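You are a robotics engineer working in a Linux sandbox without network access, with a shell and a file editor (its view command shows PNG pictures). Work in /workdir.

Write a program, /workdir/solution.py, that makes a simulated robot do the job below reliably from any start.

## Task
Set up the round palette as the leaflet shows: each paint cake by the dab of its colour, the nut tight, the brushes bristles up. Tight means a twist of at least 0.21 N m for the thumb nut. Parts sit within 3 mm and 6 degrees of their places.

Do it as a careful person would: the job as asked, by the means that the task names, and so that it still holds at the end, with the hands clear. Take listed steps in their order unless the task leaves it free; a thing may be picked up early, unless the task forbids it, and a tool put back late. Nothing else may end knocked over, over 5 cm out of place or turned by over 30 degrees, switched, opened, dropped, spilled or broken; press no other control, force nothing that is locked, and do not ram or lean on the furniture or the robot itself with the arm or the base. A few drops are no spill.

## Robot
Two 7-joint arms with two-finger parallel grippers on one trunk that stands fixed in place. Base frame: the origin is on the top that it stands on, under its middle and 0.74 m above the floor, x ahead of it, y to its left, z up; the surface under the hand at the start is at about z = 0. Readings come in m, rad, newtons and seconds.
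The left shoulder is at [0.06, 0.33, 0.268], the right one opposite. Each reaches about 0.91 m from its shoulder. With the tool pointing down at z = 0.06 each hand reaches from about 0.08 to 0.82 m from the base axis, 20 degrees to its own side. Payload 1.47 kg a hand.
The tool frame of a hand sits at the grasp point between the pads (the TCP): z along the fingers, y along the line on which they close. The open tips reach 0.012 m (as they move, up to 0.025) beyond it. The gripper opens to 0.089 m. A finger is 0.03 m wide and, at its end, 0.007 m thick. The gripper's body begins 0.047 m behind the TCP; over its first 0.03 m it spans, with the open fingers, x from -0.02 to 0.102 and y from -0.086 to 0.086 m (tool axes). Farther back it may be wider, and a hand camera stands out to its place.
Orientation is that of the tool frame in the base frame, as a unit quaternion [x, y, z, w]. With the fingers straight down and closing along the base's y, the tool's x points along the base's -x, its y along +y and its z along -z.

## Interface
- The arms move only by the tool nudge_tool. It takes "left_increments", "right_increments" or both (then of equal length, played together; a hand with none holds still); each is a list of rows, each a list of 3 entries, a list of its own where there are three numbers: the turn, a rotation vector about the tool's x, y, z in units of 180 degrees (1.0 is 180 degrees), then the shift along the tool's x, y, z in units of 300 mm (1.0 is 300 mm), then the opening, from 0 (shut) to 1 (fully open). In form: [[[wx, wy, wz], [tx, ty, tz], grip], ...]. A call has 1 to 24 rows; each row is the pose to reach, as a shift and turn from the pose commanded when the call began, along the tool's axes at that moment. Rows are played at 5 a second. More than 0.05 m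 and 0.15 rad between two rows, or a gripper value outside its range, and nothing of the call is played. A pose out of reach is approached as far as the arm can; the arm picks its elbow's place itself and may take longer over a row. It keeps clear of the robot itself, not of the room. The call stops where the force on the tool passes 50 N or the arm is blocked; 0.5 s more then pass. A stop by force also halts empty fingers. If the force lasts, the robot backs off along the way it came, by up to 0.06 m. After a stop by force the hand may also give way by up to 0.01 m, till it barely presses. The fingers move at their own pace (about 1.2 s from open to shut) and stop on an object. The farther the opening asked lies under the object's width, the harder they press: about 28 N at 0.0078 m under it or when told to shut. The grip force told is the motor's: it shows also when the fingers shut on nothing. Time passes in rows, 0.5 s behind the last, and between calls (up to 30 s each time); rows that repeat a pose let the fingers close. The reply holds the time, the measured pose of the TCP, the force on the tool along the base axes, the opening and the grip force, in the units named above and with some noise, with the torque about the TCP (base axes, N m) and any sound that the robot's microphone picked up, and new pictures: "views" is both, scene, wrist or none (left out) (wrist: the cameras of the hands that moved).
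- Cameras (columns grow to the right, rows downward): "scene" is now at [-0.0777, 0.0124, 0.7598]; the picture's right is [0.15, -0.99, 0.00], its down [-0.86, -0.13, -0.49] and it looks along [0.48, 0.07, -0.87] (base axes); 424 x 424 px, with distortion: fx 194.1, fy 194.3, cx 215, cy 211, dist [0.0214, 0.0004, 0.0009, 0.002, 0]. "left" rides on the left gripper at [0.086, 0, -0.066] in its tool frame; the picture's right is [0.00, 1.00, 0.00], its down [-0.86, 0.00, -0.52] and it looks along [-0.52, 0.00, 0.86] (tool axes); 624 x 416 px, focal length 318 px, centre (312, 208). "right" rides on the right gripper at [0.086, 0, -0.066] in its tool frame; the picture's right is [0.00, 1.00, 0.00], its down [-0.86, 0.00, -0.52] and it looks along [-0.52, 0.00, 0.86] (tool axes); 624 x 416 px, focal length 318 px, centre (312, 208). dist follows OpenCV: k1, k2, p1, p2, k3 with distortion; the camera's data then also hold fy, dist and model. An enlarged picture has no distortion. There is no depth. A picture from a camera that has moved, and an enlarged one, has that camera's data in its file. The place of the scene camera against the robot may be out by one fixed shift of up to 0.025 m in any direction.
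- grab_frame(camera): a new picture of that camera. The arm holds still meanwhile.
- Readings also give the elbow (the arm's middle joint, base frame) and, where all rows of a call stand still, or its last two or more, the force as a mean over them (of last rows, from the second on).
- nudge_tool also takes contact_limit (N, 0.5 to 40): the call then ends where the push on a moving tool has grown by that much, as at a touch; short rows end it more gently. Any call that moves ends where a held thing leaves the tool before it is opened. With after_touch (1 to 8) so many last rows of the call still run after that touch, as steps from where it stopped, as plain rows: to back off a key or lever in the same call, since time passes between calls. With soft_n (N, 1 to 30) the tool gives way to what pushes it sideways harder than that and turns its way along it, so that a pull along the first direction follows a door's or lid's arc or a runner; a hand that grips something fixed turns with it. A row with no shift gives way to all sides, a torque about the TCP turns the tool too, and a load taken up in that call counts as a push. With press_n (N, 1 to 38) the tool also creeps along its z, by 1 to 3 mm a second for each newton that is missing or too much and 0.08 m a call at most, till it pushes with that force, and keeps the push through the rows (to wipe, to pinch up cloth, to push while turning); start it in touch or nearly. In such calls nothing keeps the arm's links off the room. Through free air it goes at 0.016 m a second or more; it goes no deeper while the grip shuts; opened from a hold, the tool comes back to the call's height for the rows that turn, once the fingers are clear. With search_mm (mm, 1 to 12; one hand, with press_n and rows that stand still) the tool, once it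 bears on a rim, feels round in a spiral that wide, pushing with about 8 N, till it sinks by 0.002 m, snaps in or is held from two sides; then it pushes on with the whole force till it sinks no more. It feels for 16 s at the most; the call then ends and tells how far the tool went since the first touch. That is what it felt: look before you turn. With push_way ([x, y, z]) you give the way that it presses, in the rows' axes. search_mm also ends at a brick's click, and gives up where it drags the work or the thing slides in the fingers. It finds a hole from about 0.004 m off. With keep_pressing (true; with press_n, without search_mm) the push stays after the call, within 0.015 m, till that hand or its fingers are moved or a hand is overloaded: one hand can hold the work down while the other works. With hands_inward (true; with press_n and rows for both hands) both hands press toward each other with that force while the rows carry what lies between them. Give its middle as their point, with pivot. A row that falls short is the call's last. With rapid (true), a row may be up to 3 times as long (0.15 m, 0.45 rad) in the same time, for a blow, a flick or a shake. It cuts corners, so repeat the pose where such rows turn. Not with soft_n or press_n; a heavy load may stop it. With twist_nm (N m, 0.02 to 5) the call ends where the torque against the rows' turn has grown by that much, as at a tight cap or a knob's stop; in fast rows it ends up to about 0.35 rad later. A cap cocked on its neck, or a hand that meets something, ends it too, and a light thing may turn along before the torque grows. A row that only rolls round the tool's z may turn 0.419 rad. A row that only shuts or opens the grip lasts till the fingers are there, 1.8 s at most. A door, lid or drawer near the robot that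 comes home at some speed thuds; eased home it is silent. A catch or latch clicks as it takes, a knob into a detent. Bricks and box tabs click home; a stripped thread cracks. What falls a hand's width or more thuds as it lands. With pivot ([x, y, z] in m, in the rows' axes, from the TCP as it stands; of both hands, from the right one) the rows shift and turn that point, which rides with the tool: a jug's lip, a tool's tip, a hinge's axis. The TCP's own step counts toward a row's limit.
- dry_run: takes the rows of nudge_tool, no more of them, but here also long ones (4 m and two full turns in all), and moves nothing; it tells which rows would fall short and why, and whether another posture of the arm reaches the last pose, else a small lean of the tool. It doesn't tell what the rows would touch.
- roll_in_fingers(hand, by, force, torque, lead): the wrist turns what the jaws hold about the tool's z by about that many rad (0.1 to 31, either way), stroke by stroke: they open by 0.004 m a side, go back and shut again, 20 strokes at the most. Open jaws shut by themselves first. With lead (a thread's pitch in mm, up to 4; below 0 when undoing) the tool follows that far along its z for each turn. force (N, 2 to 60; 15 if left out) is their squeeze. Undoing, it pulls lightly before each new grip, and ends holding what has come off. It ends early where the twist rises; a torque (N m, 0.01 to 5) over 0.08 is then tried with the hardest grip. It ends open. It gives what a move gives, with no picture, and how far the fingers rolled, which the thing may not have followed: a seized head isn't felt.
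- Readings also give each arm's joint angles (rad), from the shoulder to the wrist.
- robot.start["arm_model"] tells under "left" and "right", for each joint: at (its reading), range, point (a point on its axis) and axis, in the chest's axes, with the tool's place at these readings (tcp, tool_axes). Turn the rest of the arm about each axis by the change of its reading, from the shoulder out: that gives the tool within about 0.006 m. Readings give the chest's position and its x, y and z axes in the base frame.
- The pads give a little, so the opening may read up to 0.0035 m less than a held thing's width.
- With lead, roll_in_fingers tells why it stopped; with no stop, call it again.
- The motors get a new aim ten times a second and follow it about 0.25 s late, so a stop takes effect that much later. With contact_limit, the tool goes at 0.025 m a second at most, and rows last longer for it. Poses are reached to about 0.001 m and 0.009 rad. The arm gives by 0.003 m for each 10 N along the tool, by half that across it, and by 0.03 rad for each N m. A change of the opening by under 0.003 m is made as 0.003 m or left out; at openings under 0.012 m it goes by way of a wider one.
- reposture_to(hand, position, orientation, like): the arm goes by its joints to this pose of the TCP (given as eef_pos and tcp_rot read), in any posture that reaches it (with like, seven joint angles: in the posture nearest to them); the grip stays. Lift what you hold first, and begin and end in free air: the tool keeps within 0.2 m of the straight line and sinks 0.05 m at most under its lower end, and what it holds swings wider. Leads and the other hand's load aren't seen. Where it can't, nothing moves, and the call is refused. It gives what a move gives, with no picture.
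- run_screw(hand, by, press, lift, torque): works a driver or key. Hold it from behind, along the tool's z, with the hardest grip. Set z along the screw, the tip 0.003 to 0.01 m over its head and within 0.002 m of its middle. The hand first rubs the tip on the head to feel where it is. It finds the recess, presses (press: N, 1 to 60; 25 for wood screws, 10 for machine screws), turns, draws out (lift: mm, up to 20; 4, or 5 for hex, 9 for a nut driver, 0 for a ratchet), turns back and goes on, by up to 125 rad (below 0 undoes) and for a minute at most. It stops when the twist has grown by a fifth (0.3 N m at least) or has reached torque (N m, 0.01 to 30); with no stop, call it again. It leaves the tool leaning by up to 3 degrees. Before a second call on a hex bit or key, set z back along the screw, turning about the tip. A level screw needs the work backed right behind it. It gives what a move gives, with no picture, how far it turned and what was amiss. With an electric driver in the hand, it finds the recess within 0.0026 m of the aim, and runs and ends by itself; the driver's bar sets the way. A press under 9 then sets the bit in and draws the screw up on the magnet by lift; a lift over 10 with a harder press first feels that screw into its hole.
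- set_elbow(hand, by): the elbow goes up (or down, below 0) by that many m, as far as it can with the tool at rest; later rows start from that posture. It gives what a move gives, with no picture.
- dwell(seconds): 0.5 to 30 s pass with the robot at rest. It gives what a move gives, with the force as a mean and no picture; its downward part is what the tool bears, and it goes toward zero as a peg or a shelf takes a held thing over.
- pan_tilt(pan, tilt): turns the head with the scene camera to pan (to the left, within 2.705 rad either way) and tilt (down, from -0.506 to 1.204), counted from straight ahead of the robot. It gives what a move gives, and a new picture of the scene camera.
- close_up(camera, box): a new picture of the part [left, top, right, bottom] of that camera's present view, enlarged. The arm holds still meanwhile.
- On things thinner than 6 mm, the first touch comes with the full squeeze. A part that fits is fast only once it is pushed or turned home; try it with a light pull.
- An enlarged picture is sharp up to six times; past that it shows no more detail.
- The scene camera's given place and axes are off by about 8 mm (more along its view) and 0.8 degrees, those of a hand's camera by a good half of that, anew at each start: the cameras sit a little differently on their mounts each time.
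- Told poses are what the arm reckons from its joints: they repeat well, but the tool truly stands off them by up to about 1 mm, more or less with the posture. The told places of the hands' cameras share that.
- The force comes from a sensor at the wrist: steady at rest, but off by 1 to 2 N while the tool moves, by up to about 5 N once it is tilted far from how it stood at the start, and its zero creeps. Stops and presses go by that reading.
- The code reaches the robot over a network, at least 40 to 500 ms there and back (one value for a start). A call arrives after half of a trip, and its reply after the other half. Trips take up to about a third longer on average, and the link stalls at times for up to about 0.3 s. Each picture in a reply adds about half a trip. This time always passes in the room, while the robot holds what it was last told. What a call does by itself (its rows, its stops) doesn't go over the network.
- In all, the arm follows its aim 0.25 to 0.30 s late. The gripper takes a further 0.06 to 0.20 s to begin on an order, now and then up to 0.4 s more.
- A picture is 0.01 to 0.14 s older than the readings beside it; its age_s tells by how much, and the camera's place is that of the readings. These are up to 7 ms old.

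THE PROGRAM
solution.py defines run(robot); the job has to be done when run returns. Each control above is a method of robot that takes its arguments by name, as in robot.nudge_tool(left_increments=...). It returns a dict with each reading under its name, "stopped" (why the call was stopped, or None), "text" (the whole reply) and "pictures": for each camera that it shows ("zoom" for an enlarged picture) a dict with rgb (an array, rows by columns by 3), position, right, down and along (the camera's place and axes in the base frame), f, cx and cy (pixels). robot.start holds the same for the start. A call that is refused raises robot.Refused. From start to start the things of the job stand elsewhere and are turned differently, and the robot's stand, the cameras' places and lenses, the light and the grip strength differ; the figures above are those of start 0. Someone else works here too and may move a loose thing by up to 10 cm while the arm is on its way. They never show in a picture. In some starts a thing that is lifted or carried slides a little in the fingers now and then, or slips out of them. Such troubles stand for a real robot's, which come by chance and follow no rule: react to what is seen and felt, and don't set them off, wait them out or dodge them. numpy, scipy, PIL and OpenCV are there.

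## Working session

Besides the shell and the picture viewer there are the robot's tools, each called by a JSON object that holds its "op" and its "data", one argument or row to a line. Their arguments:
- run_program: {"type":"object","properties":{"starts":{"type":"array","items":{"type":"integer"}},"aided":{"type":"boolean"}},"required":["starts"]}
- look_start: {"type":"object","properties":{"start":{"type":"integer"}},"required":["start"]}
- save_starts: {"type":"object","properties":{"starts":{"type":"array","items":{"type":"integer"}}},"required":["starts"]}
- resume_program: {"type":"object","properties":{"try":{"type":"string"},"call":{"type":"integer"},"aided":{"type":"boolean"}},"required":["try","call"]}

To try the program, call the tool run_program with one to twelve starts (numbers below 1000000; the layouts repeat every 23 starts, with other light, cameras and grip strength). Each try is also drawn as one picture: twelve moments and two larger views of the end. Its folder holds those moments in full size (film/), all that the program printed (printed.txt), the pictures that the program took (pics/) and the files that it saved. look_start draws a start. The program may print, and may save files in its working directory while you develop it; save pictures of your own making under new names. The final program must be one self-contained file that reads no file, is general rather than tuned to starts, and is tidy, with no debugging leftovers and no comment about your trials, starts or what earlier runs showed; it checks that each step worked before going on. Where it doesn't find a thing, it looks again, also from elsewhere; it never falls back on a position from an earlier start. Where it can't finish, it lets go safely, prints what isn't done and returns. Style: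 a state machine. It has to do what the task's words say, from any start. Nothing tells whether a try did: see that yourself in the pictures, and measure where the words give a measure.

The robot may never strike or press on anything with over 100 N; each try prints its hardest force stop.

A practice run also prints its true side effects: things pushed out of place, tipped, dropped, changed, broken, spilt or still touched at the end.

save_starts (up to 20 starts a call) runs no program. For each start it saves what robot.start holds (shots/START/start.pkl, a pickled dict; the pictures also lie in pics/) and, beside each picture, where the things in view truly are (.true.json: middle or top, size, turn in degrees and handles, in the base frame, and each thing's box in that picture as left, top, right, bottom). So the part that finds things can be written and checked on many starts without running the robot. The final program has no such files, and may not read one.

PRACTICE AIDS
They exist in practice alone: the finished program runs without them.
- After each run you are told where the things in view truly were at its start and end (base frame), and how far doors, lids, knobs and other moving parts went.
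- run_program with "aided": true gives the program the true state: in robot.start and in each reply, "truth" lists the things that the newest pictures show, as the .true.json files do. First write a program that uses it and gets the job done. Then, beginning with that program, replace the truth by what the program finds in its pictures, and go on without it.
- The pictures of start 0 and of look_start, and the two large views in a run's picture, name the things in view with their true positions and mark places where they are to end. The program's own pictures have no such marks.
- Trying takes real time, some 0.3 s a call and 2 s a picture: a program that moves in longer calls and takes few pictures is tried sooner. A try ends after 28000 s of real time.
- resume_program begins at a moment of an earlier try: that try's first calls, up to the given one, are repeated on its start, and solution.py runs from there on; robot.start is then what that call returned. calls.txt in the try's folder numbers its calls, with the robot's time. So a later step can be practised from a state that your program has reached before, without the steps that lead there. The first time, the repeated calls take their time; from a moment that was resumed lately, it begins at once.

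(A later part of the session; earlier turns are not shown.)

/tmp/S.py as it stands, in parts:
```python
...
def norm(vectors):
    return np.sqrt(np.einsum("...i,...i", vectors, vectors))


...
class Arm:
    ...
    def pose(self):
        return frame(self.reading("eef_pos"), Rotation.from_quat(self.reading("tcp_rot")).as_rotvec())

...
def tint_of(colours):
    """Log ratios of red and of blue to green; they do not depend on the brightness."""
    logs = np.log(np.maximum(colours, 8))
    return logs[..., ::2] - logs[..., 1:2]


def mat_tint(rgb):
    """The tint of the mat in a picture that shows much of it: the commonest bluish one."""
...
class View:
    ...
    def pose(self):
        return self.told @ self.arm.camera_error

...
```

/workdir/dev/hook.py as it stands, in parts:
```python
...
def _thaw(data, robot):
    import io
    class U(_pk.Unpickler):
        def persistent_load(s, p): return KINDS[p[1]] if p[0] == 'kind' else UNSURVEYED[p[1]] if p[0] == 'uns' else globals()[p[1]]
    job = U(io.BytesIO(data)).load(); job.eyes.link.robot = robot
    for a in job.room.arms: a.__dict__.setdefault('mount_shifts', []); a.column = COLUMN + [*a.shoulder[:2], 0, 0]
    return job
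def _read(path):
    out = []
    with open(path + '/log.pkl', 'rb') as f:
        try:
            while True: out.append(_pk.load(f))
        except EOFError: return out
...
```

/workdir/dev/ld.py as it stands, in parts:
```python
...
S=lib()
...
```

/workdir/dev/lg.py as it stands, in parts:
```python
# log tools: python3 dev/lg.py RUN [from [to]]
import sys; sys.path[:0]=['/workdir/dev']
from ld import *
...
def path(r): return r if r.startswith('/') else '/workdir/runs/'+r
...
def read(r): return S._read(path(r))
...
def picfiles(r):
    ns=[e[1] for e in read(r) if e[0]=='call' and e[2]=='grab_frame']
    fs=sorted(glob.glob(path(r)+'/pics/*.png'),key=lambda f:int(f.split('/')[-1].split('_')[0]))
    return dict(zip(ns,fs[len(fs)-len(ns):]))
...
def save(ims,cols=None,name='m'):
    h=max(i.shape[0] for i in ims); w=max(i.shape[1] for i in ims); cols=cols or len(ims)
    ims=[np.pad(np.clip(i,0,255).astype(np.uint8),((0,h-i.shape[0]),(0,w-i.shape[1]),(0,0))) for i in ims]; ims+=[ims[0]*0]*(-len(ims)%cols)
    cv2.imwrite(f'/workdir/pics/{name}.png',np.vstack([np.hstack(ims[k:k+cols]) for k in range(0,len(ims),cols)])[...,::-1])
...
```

View /workdir/pics/m.png

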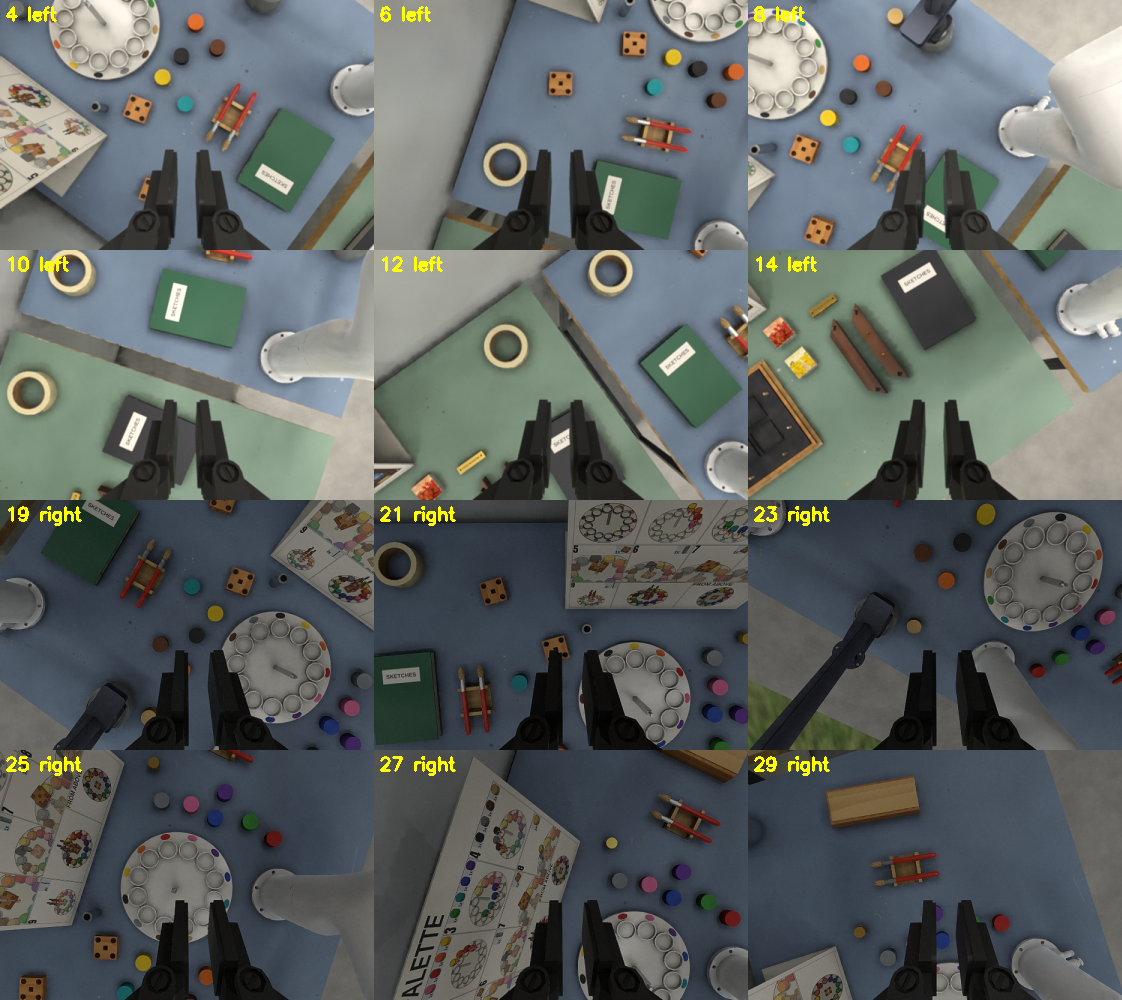

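```bash
cd /workdir; ls shots | wc -l; ls shots | tr '\n' ' '; ls runs | wc -l; df -h . | tail -1; python3 - <<'E'
import sys; sys.path[:0]=['/workdir/dev']
from lg import *
import os
rows=[]
for d in sorted(glob.glob('/workdir/runs/0[12]*_start*')):
    r=os.path.basename(d)
    if int(r[:3])<19 or not os.path.exists(d+'/log.pkl'): continue
    try:
        L=read(r); st=[e for e in L if e[0]=='state']
        if st[0][2]!='SURVEY': continue
        e=[e for e in st if e[2]=='CHOOSE'][0]; job=S._thaw(e[3],None)
    except Exception as x: print(r,'skip',repr(x)[:50]); continue
    out=[]
    for a in job.room.arms:
        ns=[c[1] for c in L if c[0]=='call' and c[2]=='grab_frame' and c[1]<=e[1] and c[3]['camera']==a.side]
        g=[]
        for n in ns:
            im=cv2.blur(cv2.imread(picfiles(r)[n])[...,::-1],(5,5))[::4,::4].reshape(-1,3).astype(float)
            m=S.norm(S.tint_of(im)-a.mat_tint)<.08
            if m.mean()>.05: g.append(np.median(im[m,1]))
        out.append(f'{a.mat_tint[0]:6.2f} {a.mat_tint[1]:5.2f} g {min(g):3.0f}-{max(g):3.0f}')
    f=job.room.fixtures[0]; D=job.room.dish[:3,3]
    print(r,int(r.split('start')[1])%23,*out,'| dish',D[:2].round(2),'leaf',(f.pose[:2,3]-D[:2]).round(3),np.degrees(np.arctan2(f.pose[1,0],f.pose[0,0])).round(),round(f.half_width[1],3))
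    read.cache_clear()
E
```

```text
12
0 1 10 11 2 3 4 5 6 7 8 9 108
/dev/vda        252G  7.1G   75G   9% /
019_start0 0  -0.11  0.12 g 121-147  -0.10  0.13 g 117-136 | dish [0.39 0.03] leaf [0.328 0.004] 0.0 0.228
019_start1 1  -0.07  0.09 g 106-125  -0.07  0.11 g 123-142 | dish [0.32 0.08] leaf [ 0.397 -0.005] 0.0 0.215
019_start10 10  -0.22  0.23 g 121-156  -0.09  0.15 g 117-148 | dish [ 0.22 -0.01] leaf [ 0.392 -0.004] 1.0 0.215
019_start2 2  -0.17  0.17 g 105-128  -0.15  0.16 g 108-129 | dish [0.36 0.03] leaf [ 0.331 -0.051] -1.0 0.225
019_start3 3  -0.15  0.13 g 117-144  -0.13  0.13 g 102-127 | dish [0.35 0.18] leaf [0.366 0.001] -1.0 0.215
019_start6 6  -0.15  0.16 g 127-148  -0.11  0.15 g 125-141 | dish [0.35 0.08] leaf [ 0.367 -0.013] 0.0 0.215
019_start7 7  -0.14  0.13 g 108-153  -0.14  0.15 g 113-139 | dish [0.34 0.07] leaf [0.363 0.005] 3.0 0.215
019_start8 8  -0.10  0.12 g 133-149  -0.15  0.15 g 109-139 | dish [0.39 0.08] leaf [ 0.335 -0.025] 0.0 0.215
019_start9 9  -0.16  0.15 g 107-128  -0.14  0.14 g 111-128 | dish [0.35 0.18] leaf [ 0.356 -0.011] -2.0 0.215
020_start1 skip IndexError('list index out of range')
021_start1 skip IndexError('list index out of range')
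023_start23 0  -0.09  0.10 g 123-138  -0.09  0.09 g 108-124 | dish [0.39 0.03] leaf [0.327 0.004] 0.0 0.225
023_start34 skip IndexError('list index out of range')
024_start0 0  -0.11  0.12 g 124-146  -0.10  0.13 g 117-133 | dish [0.39 0.03] leaf [0.332 0.008] 0.0 0.228
024_start1 1  -0.07  0.09 g 106-124  -0.07  0.11 g 114-140 | dish [0.32 0.08] leaf [ 0.397 -0.005] 0.0 0.215
024_start10 10  -0.22  0.23 g 122-162  -0.09  0.15 g 122-165 | dish [ 0.22 -0.01] leaf [ 0.392 -0.008] 0.0 0.215
024_start11 11  -0.13  0.16 g 107-138  -0.08  0.10 g 110-130 | dish [ 0.35 -0.22] leaf [ 0.343 -0.017] -2.0 0.215
024_start2 2  -0.17  0.16 g 100-131  -0.15  0.16 g 110-126 | dish [0.35 0.08] leaf [ 0.342 -0.093] 0.0 0.223
024_start3 3  -0.15  0.13 g 117-144  -0.13  0.13 g 102-127 | dish [0.35 0.18] leaf [0.366 0.003] -2.0 0.215
024_start4 4  -0.14  0.17 g 107-128  -0.11  0.15 g 117-137 | dish [ 0.3  -0.27] leaf [ 0.362 -0.047] 0.0 0.215
024_start5 5  -0.13  0.14 g 125-149  -0.14  0.15 g 107-136 | dish [0.39 0.17] leaf [0.327 0.013] 0.0 0.215
024_start6 6  -0.15  0.16 g 124-148  -0.11  0.15 g 118-136 | dish [0.35 0.08] leaf [ 0.367 -0.013] 0.0 0.215
024_start8 8  -0.10  0.12 g 128-145  -0.15  0.15 g 116-138 | dish [0.39 0.08] leaf [ 0.337 -0.028] 0.0 0.215
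025_start46 0  -0.15  0.17 g 128-150  -0.12  0.15 g 110-127 | dish [0.39 0.03] leaf [ 0.332 -0.002] 0.0 0.22
025_start47 1  -0.05  0.12 g 116-138  -0.09  0.15 g 115-130 | dish [0.32 0.08] leaf [ 0.397 -0.005] 0.0 0.215
025_start48 2  -0.12  0.14 g 104-124  -0.15  0.18 g 112-134 | dish [0.35 0.08] leaf [ 0.342 -0.093] 0.0 0.223
025_start49 3  -0.15  0.16 g 117-138  -0.14  0.16 g 103-120 | dish [0.34 0.18] leaf [0.364 0.001] -2.0 0.215
025_start50 4  -0.13  0.16 g 127-152  -0.16  0.19 g 104-121 | dish [ 0.3  -0.27] leaf [ 0.362 -0.064] 0.0 0.23
025_start51 5  -0.17  0.13 g 101-120  -0.10  0.13 g  94-124 | dish [0.39 0.17] leaf [0.327 0.015] 0.0 0.215
025_start52 6  -0.14  0.13 g 115-142  -0.12  0.13 g 119-151 | dish [0.35 0.08] leaf [ 0.367 -0.012] 0.0 0.215
025_start53 7  -0.12  0.12 g 107-124  -0.15  0.16 g 112-131 | dish [0.34 0.07] leaf [0.364 0.009] 3.0 0.215
025_start54 8  -0.10  0.10 g 105-132  -0.12  0.12 g 111-126 | dish [0.39 0.08] leaf [ 0.337 -0.028] 0.0 0.215
025_start55 9  -0.14  0.14 g 116-144  -0.09  0.13 g 110-135 | dish [0.35 0.18] leaf [ 0.356 -0.008] -2.0 0.215
025_start56 10  -0.13  0.14 g 112-139  -0.11  0.13 g 106-129 | dish [ 0.22 -0.01] leaf [ 0.392 -0.004] 1.0 0.215
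025_start57 11  -0.11  0.15 g 106-127  -0.10  0.14 g 119-133 | dish [ 0.35 -0.22] leaf [ 0.344 -0.019] -2.0 0.215
026_start52 skip IndexError('list index out of range')
027_start69 0  -0.12  0.15 g 110-130  -0.12  0.14 g 107-131 | dish [0.39 0.03] leaf [0.332 0.001] 0.0 0.22
027_start70 1  -0.14  0.13 g 116-132  -0.11  0.12 g 123-142 | dish [0.32 0.08] leaf [ 0.397 -0.007] 0.0 0.215
027_start71 2  -0.13  0.15 g 101-120  -0.12  0.14 g 111-134 | dish [0.35 0.08] leaf [ 0.343 -0.095] -1.0 0.223
027_start72 3  -0.15  0.12 g 140-156  -0.19  0.16 g 111-136 | dish [0.35 0.18] leaf [0.366 0.004] -1.0 0.215
027_start73 4  -0.07  0.08 g 100-119  -0.12  0.13 g 130-153 | dish [ 0.3  -0.27] leaf [ 0.362 -0.045] 0.0 0.215
027_start74 5  -0.15  0.19 g 103-128  -0.12  0.16 g 108-138 | dish [0.34 0.18] leaf [ 0.377 -0.007] 0.0 0.215
027_start75 6  -0.12  0.11 g 107-127  -0.13  0.17 g 116-132 | dish [0.35 0.08] leaf [ 0.367 -0.013] 0.0 0.215
027_start76 7  -0.18  0.22 g 105-132  -0.19  0.20 g 138-169 | dish [0.34 0.07] leaf [0.364 0.008] 3.0 0.215
027_start77 8  -0.14  0.16 g 103-123  -0.21  0.21 g 102-131 | dish [0.39 0.08] leaf [ 0.337 -0.028] 0.0 0.215
027_start78 9  -0.10  0.11 g 105-124  -0.08  0.08 g 104-115 | dish [0.35 0.18] leaf [ 0.355 -0.01 ] -3.0 0.215
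027_start79 10  -0.11  0.14 g 118-143  -0.13  0.12 g 119-140 | dish [ 0.22 -0.01] leaf [ 0.392 -0.007] 0.0 0.215
027_start80 11  -0.12  0.12 g 117-140  -0.11  0.13 g 118-138 | dish [ 0.35 -0.22] leaf [ 0.342 -0.016] -2.0 0.215
028_start100 8  -0.18  0.15 g 119-135  -0.16  0.15 g 110-122 | dish [0.38 0.08] leaf [ 0.337 -0.029] 0.0 0.215
028_start101 9  -0.11  0.15 g 103-124  -0.12  0.14 g 100-117 | dish [0.35 0.18] leaf [ 0.356 -0.01 ] -2.0 0.215
028_start102 10  -0.15  0.12 g 119-136  -0.11  0.11 g 105-122 | dish [ 0.19 -0.05] leaf [0.426 0.039] 2.0 0.215
028_start103 11  -0.13  0.11 g 114-136  -0.11  0.13 g 106-125 | dish [ 0.35 -0.22] leaf [ 0.343 -0.018] -2.0 0.215
028_start92 0  -0.12  0.15 g 111-131  -0.12  0.16 g 106-131 | dish [0.39 0.03] leaf [0.332 0.008] 0.0 0.23
028_start93 1  -0.06  0.09 g 117-131  -0.13  0.13 g  97-125 | dish [0.32 0.08] leaf [ 0.397 -0.004] 0.0 0.215
028_start94 2  -0.10  0.14 g 114-130  -0.11  0.15 g 106-122 | dish [0.35 0.08] leaf [ 0.342 -0.092] 0.0 0.223
028_start95 3  -0.07  0.10 g 111-137  -0.12  0.12 g 113-126 | dish [0.35 0.18] leaf [0.365 0.002] -2.0 0.215
028_start96 4  -0.12  0.12 g 112-140   0.02 -0.05 g  81-104 | dish [ 0.3  -0.27] leaf [ 0.388 -0.245] 40.0 0.215
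028_start97 5  -0.14  0.12 g 113-134  -0.13  0.13 g 113-134 | dish [0.39 0.17] leaf [0.332 0.012] 0.0 0.215
028_start98 6  -0.11  0.11 g 107-125  -0.10  0.12 g 115-127 | dish [0.35 0.08] leaf [ 0.367 -0.012] 0.0 0.215
028_start99 7  -0.12  0.17 g 118-138  -0.13  0.16 g 114-137 | dish [0.34 0.07] leaf [0.364 0.007] 3.0 0.215
```

{"op": "save_starts", "data": {
  "starts": [230,231,232,233,234,235,236,237,238,239,240,241,253,254,255,256,257,258,259,260]
}}

```text
shots/230: start.pkl, pics/000_scene.true.json, pics/000_right.true.json, pics/000_left.true.json
shots/231: start.pkl, pics/000_scene.true.json, pics/000_right.true.json, pics/000_left.true.json
shots/232: start.pkl, pics/000_scene.true.json, pics/000_right.true.json, pics/000_left.true.json
shots/233: start.pkl, pics/000_scene.true.json, pics/000_right.true.json, pics/000_left.true.json
shots/234: start.pkl, pics/000_scene.true.json, pics/000_right.true.json, pics/000_left.true.json
shots/235: start.pkl, pics/000_scene.true.json, pics/000_right.true.json, pics/000_left.true.json
shots/236: start.pkl, pics/000_scene.true.json, pics/000_right.true.json, pics/000_left.true.json
shots/237: start.pkl, pics/000_scene.true.json, pics/000_right.true.json, pics/000_left.true.json
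shots/238: start.pkl, pics/000_scene.true.json, pics/000_right.true.json, pics/000_left.true.json
shots/239: start.pkl, pics/000_scene.true.json, pics/000_right.true.json, pics/000_left.true.json
shots/240: start.pkl, pics/000_scene.true.json, pics/000_right.true.json, pics/000_left.true.json
shots/241: start.pkl, pics/000_scene.true.json, pics/000_right.true.json, pics/000_left.true.json
shots/253: start.pkl, pics/000_scene.true.json, pics/000_right.true.json, pics/000_left.true.json
shots/254: start.pkl, pics/000_scene.true.json, pics/000_right.true.json, pics/000_left.true.json
shots/255: start.pkl, pics/000_scene.true.json, pics/000_right.true.json, pics/000_left.true.json
shots/256: start.pkl, pics/000_scene.true.json, pics/000_right.true.json, pics/000_left.true.json
shots/257: start.pkl, pics/000_scene.true.json, pics/000_right.true.json, pics/000_left.true.json
shots/258: start.pkl, pics/000_scene.true.json, pics/000_right.true.json, pics/000_left.true.json
shots/259: start.pkl, pics/000_scene.true.json, pics/000_right.true.json, pics/000_left.true.json
shots/260: start.pkl, pics/000_scene.true.json, pics/000_right.true.json, pics/000_left.true.json
```

{"op": "save_starts", "data": {
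  "starts": [276,277,278,279,280,281,282,283,284,285,286,287,299,300,301,302,303,304,305,306]
}}

```text
shots/276: start.pkl, pics/000_scene.true.json, pics/000_right.true.json, pics/000_left.true.json
shots/277: start.pkl, pics/000_scene.true.json, pics/000_right.true.json, pics/000_left.true.json
shots/278: start.pkl, pics/000_scene.true.json, pics/000_right.true.json, pics/000_left.true.json
shots/279: start.pkl, pics/000_scene.true.json, pics/000_right.true.json, pics/000_left.true.json
shots/280: start.pkl, pics/000_scene.true.json, pics/000_right.true.json, pics/000_left.true.json
shots/281: start.pkl, pics/000_scene.true.json, pics/000_right.true.json, pics/000_left.true.json
shots/282: start.pkl, pics/000_scene.true.json, pics/000_right.true.json, pics/000_left.true.json
shots/283: start.pkl, pics/000_scene.true.json, pics/000_right.true.json, pics/000_left.true.json
shots/284: start.pkl, pics/000_scene.true.json, pics/000_right.true.json, pics/000_left.true.json
shots/285: start.pkl, pics/000_scene.true.json, pics/000_right.true.json, pics/000_left.true.json
shots/286: start.pkl, pics/000_scene.true.json, pics/000_right.true.json, pics/000_left.true.json
shots/287: start.pkl, pics/000_scene.true.json, pics/000_right.true.json, pics/000_left.true.json
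shots/299: start.pkl, pics/000_scene.true.json, pics/000_right.true.json, pics/000_left.true.json
shots/300: start.pkl, pics/000_scene.true.json, pics/000_right.true.json, pics/000_left.true.json
shots/301: start.pkl, pics/000_scene.true.json, pics/000_right.true.json, pics/000_left.true.json
shots/302: start.pkl, pics/000_scene.true.json, pics/000_right.true.json, pics/000_left.true.json
shots/303: start.pkl, pics/000_scene.true.json, pics/000_right.true.json, pics/000_left.true.json
shots/304: start.pkl, pics/000_scene.true.json, pics/000_right.true.json, pics/000_left.true.json
shots/305: start.pkl, pics/000_scene.true.json, pics/000_right.true.json, pics/000_left.true.json
shots/306: start.pkl, pics/000_scene.true.json, pics/000_right.true.json, pics/000_left.true.json
```

{"op": "save_starts", "data": {
  "starts": [322,323,324,325,326,327,328,329,330,331,332,333,345,346,347,348,349,350,351,352]
}}

```text
shots/322: start.pkl, pics/000_scene.true.json, pics/000_right.true.json, pics/000_left.true.json
shots/323: start.pkl, pics/000_scene.true.json, pics/000_right.true.json, pics/000_left.true.json
shots/324: start.pkl, pics/000_scene.true.json, pics/000_right.true.json, pics/000_left.true.json
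shots/325: start.pkl, pics/000_scene.true.json, pics/000_right.true.json, pics/000_left.true.json
shots/326: start.pkl, pics/000_scene.true.json, pics/000_right.true.json, pics/000_left.true.json
shots/327: start.pkl, pics/000_scene.true.json, pics/000_right.true.json, pics/000_left.true.json
shots/328: start.pkl, pics/000_scene.true.json, pics/000_right.true.json, pics/000_left.true.json
shots/329: start.pkl, pics/000_scene.true.json, pics/000_right.true.json, pics/000_left.true.json
shots/330: start.pkl, pics/000_scene.true.json, pics/000_right.true.json, pics/000_left.true.json
shots/331: start.pkl, pics/000_scene.true.json, pics/000_right.true.json, pics/000_left.true.json
shots/332: start.pkl, pics/000_scene.true.json, pics/000_right.true.json, pics/000_left.true.json
shots/333: start.pkl, pics/000_scene.true.json, pics/000_right.true.json, pics/000_left.true.json
shots/345: start.pkl, pics/000_scene.true.json, pics/000_right.true.json, pics/000_left.true.json
shots/346: start.pkl, pics/000_scene.true.json, pics/000_right.true.json, pics/000_left.true.json
shots/347: start.pkl, pics/000_scene.true.json, pics/000_right.true.json, pics/000_left.true.json
shots/348: start.pkl, pics/000_scene.true.json, pics/000_right.true.json, pics/000_left.true.json
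shots/349: start.pkl, pics/000_scene.true.json, pics/000_right.true.json, pics/000_left.true.json
shots/350: start.pkl, pics/000_scene.true.json, pics/000_right.true.json, pics/000_left.true.json
shots/351: start.pkl, pics/000_scene.true.json, pics/000_right.true.json, pics/000_left.true.json
shots/352: start.pkl, pics/000_scene.true.json, pics/000_right.true.json, pics/000_left.true.json
```

{"op": "save_starts", "data": {
  "starts": [368,369,370,371,372,373,374,375,376,377,378,379,391,392,393,394,395,396,397,398]
}}

```text
shots/368: start.pkl, pics/000_scene.true.json, pics/000_right.true.json, pics/000_left.true.json
shots/369: start.pkl, pics/000_scene.true.json, pics/000_right.true.json, pics/000_left.true.json
shots/370: start.pkl, pics/000_scene.true.json, pics/000_right.true.json, pics/000_left.true.json
shots/371: start.pkl, pics/000_scene.true.json, pics/000_right.true.json, pics/000_left.true.json
shots/372: start.pkl, pics/000_scene.true.json, pics/000_right.true.json, pics/000_left.true.json
shots/373: start.pkl, pics/000_scene.true.json, pics/000_right.true.json, pics/000_left.true.json
shots/374: start.pkl, pics/000_scene.true.json, pics/000_right.true.json, pics/000_left.true.json
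shots/375: start.pkl, pics/000_scene.true.json, pics/000_right.true.json, pics/000_left.true.json
shots/376: start.pkl, pics/000_scene.true.json, pics/000_right.true.json, pics/000_left.true.json
shots/377: start.pkl, pics/000_scene.true.json, pics/000_right.true.json, pics/000_left.true.json
shots/378: start.pkl, pics/000_scene.true.json, pics/000_right.true.json, pics/000_left.true.json
shots/379: start.pkl, pics/000_scene.true.json, pics/000_right.true.json, pics/000_left.true.json
shots/391: start.pkl, pics/000_scene.true.json, pics/000_right.true.json, pics/000_left.true.json
shots/392: start.pkl, pics/000_scene.true.json, pics/000_right.true.json, pics/000_left.true.json
shots/393: start.pkl, pics/000_scene.true.json, pics/000_right.true.json, pics/000_left.true.json
shots/394: start.pkl, pics/000_scene.true.json, pics/000_right.true.json, pics/000_left.true.json
shots/395: start.pkl, pics/000_scene.true.json, pics/000_right.true.json, pics/000_left.true.json
shots/396: start.pkl, pics/000_scene.true.json, pics/000_right.true.json, pics/000_left.true.json
shots/397: start.pkl, pics/000_scene.true.json, pics/000_right.true.json, pics/000_left.true.json
shots/398: start.pkl, pics/000_scene.true.json, pics/000_right.true.json, pics/000_left.true.json
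```

{"op": "save_starts", "data": {
  "starts": [414,415,416,417,418,419,420,421,422,423,424,425,437,438,439,440,441,442,443,96]
}}

```text
shots/414: start.pkl, pics/000_scene.true.json, pics/000_right.true.json, pics/000_left.true.json
shots/415: start.pkl, pics/000_scene.true.json, pics/000_right.true.json, pics/000_left.true.json
shots/416: start.pkl, pics/000_scene.true.json, pics/000_right.true.json, pics/000_left.true.json
shots/417: start.pkl, pics/000_scene.true.json, pics/000_right.true.json, pics/000_left.true.json
shots/418: start.pkl, pics/000_scene.true.json, pics/000_right.true.json, pics/000_left.true.json
shots/419: start.pkl, pics/000_scene.true.json, pics/000_right.true.json, pics/000_left.true.json
shots/420: start.pkl, pics/000_scene.true.json, pics/000_right.true.json, pics/000_left.true.json
shots/421: start.pkl, pics/000_scene.true.json, pics/000_right.true.json, pics/000_left.true.json
shots/422: start.pkl, pics/000_scene.true.json, pics/000_right.true.json, pics/000_left.true.json
shots/423: start.pkl, pics/000_scene.true.json, pics/000_right.true.json, pics/000_left.true.json
shots/424: start.pkl, pics/000_scene.true.json, pics/000_right.true.json, pics/000_left.true.json
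shots/425: start.pkl, pics/000_scene.true.json, pics/000_right.true.json, pics/000_left.true.json
shots/437: start.pkl, pics/000_scene.true.json, pics/000_right.true.json, pics/000_left.true.json
shots/438: start.pkl, pics/000_scene.true.json, pics/000_right.true.json, pics/000_left.true.json
shots/439: start.pkl, pics/000_scene.true.json, pics/000_right.true.json, pics/000_left.true.json
shots/440: start.pkl, pics/000_scene.true.json, pics/000_right.true.json, pics/000_left.true.json
shots/441: start.pkl, pics/000_scene.true.json, pics/000_right.true.json, pics/000_left.true.json
shots/442: start.pkl, pics/000_scene.true.json, pics/000_right.true.json, pics/000_left.true.json
shots/443: start.pkl, pics/000_scene.true.json, pics/000_right.true.json, pics/000_left.true.json
shots/96: start.pkl, pics/000_scene.true.json, pics/000_right.true.json, pics/000_left.true.json
```

```bash
cd /workdir; cat > dev/cams.py <<'E'
import sys; sys.path[:0]=['/workdir/dev']
from lg import *
import os
R=[]
for d in sorted(glob.glob('/workdir/shots/*'),key=lambda d:int(os.path.basename(d))):
    n=int(os.path.basename(d))
    for side in('left','right'):
        rgb=cv2.imread(f'{d}/pics/000_{side}.png')[...,::-1].copy()
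        sm=cv2.blur(rgb.astype(np.float32),(7,7)); t=S.tint_of(sm); b=t[...,1]-t[...,0]
        m=(b>.12)&(b<.6)&(sm[...,1]>35); m=cv2.erode(m.astype(np.uint8),np.ones((9,9)))>0
        if m.mean()<.02: R.append((n,side,m.mean(),*[np.nan]*7)); continue
        hp=(rgb.astype(np.float32)-cv2.blur(rgb.astype(np.float32),(5,5)))[m]
        g=rgb.astype(np.float32).mean(2); e1=np.hypot(*np.gradient(cv2.GaussianBlur(g,(0,0),.6))); e2=np.hypot(*np.gradient(cv2.GaussianBlur(g,(0,0),2)))
        R.append((n,side,m.mean(),np.median(sm[m,1]),*np.median(t[m],0),1.48*np.median(abs(hp)),np.percentile(e1,99.7)/np.percentile(e2,99.7),(rgb.min(2)>250).mean(),np.median(sm[380:,180:230,1])))
A=np.array([r[2:] for r in R]); names='share green tr tb noise sharp sat finger'.split()
for k,nm in enumerate(names):
    o=[i for i in np.argsort(A[:,k]) if np.isfinite(A[i,k])]
    print(nm,'median %.2f'%np.nanmedian(A[:,k]),'| low',[(R[i][0],R[i][1][0],round(float(A[i,k]),2)) for i in o[:7]],'| high',[(R[i][0],R[i][1][0],round(float(A[i,k]),2)) for i in o[-7:]])
print(len(R))
E
python3 dev/cams.py
```

```text
share median 0.38 | low [(442, 'l', 0.0), (397, 'l', 0.0), (352, 'l', 0.3), (287, 'l', 0.31), (287, 'r', 0.31), (301, 'r', 0.31), (232, 'r', 0.32)] | high [(326, 'r', 0.51), (96, 'r', 0.52), (441, 'r', 0.53), (10, 'l', 0.53), (303, 'r', 0.54), (418, 'r', 0.54), (349, 'r', 0.59)]
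green median 119.18 | low [(96, 'r', 70.12), (333, 'r', 93.31), (279, 'r', 93.96), (231, 'r', 95.57), (392, 'r', 95.82), (425, 'r', 95.94), (277, 'l', 96.55)] | high [(230, 'l', 142.84), (8, 'l', 145.12), (329, 'l', 145.96), (254, 'l', 150.61), (440, 'l', 154.43), (347, 'l', 157.02), (351, 'r', 167.73)]
tr median -0.14 | low [(10, 'l', -0.23), (395, 'l', -0.2), (422, 'l', -0.2), (331, 'r', -0.2), (421, 'r', -0.19), (306, 'r', -0.19), (282, 'l', -0.19)] | high [(1, 'l', -0.08), (375, 'l', -0.08), (368, 'l', -0.08), (1, 'r', -0.07), (417, 'r', -0.07), (322, 'r', -0.07), (287, 'l', -0.06)]
tb median 0.15 | low [(423, 'r', 0.07), (352, 'l', 0.08), (1, 'l', 0.09), (371, 'l', 0.09), (301, 'r', 0.1), (329, 'l', 0.1), (287, 'r', 0.1)] | high [(327, 'r', 0.2), (373, 'l', 0.21), (277, 'l', 0.21), (282, 'r', 0.22), (257, 'l', 0.22), (373, 'r', 0.22), (10, 'l', 0.23)]
noise median 1.36 | low [(96, 'l', 0.77), (424, 'r', 0.77), (417, 'r', 0.77), (240, 'l', 0.83), (230, 'l', 0.83), (325, 'l', 0.83), (372, 'r', 0.83)] | high [(287, 'l', 2.49), (277, 'l', 2.49), (258, 'l', 2.55), (437, 'l', 2.55), (284, 'r', 2.55), (368, 'l', 2.55), (11, 'r', 2.66)]
sharp median 2.32 | low [(302, 'l', 1.72), (421, 'r', 1.76), (424, 'r', 1.77), (438, 'r', 1.77), (417, 'l', 1.79), (306, 'l', 1.8), (415, 'r', 1.81)] | high [(347, 'r', 2.86), (369, 'r', 2.88), (279, 'r', 2.88), (253, 'l', 2.9), (234, 'r', 2.9), (286, 'r', 3.03), (8, 'r', 3.07)]
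sat median 0.00 | low [(369, 'l', 0.0), (348, 'l', 0.0), (284, 'r', 0.0), (425, 'r', 0.0), (283, 'r', 0.0), (283, 'l', 0.0), (282, 'r', 0.0)] | high [(396, 'r', 0.01), (10, 'r', 0.02), (254, 'l', 0.02), (329, 'l', 0.03), (260, 'r', 0.04), (347, 'l', 0.13), (351, 'r', 0.22)]
finger median 166.34 | low [(96, 'r', 61.69), (303, 'r', 94.89), (441, 'r', 106.95), (418, 'r', 107.23), (302, 'l', 109.19), (349, 'r', 110.64), (326, 'r', 115.83)] | high [(333, 'l', 211.86), (6, 'l', 215.35), (0, 'l', 215.6), (398, 'r', 219.74), (351, 'l', 219.94), (347, 'l', 227.79), (351, 'r', 229.39)]
224
```

```bash
cd /workdir; python3 - <<'E'
import sys; sys.path[:0]=['/workdir/dev']
from lg import *
ims=[]
for n,s in ((442,'left'),(397,'left'),(351,'right'),(347,'left'),(96,'right'),(302,'left'),(352,'left'),(440,'left'),(421,'right')):
    im=cv2.imread(f'shots/{n}/pics/000_{s}.png')[...,::-1].copy(); print(n,s,S.mat_tint(im))
    im=cv2.resize(im,None,fx=.7,fy=.7,interpolation=cv2.INTER_AREA); cv2.putText(im,f'{n} {s}',(5,20),0,.6,(255,0,0),2); ims.append(im)
save(ims,3)
E
```

```text
442 left [-0.0169  0.0776]
397 left [0.     0.0496]
351 right [-0.1423  0.1834]
347 left [-0.1325  0.1803]
96 right [ 0.0177 -0.0551]
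302 left [-0.1001  0.1247]
352 left [-0.0841  0.0792]
440 left [-0.1616  0.1794]
421 right [-0.1889  0.171 ]
```

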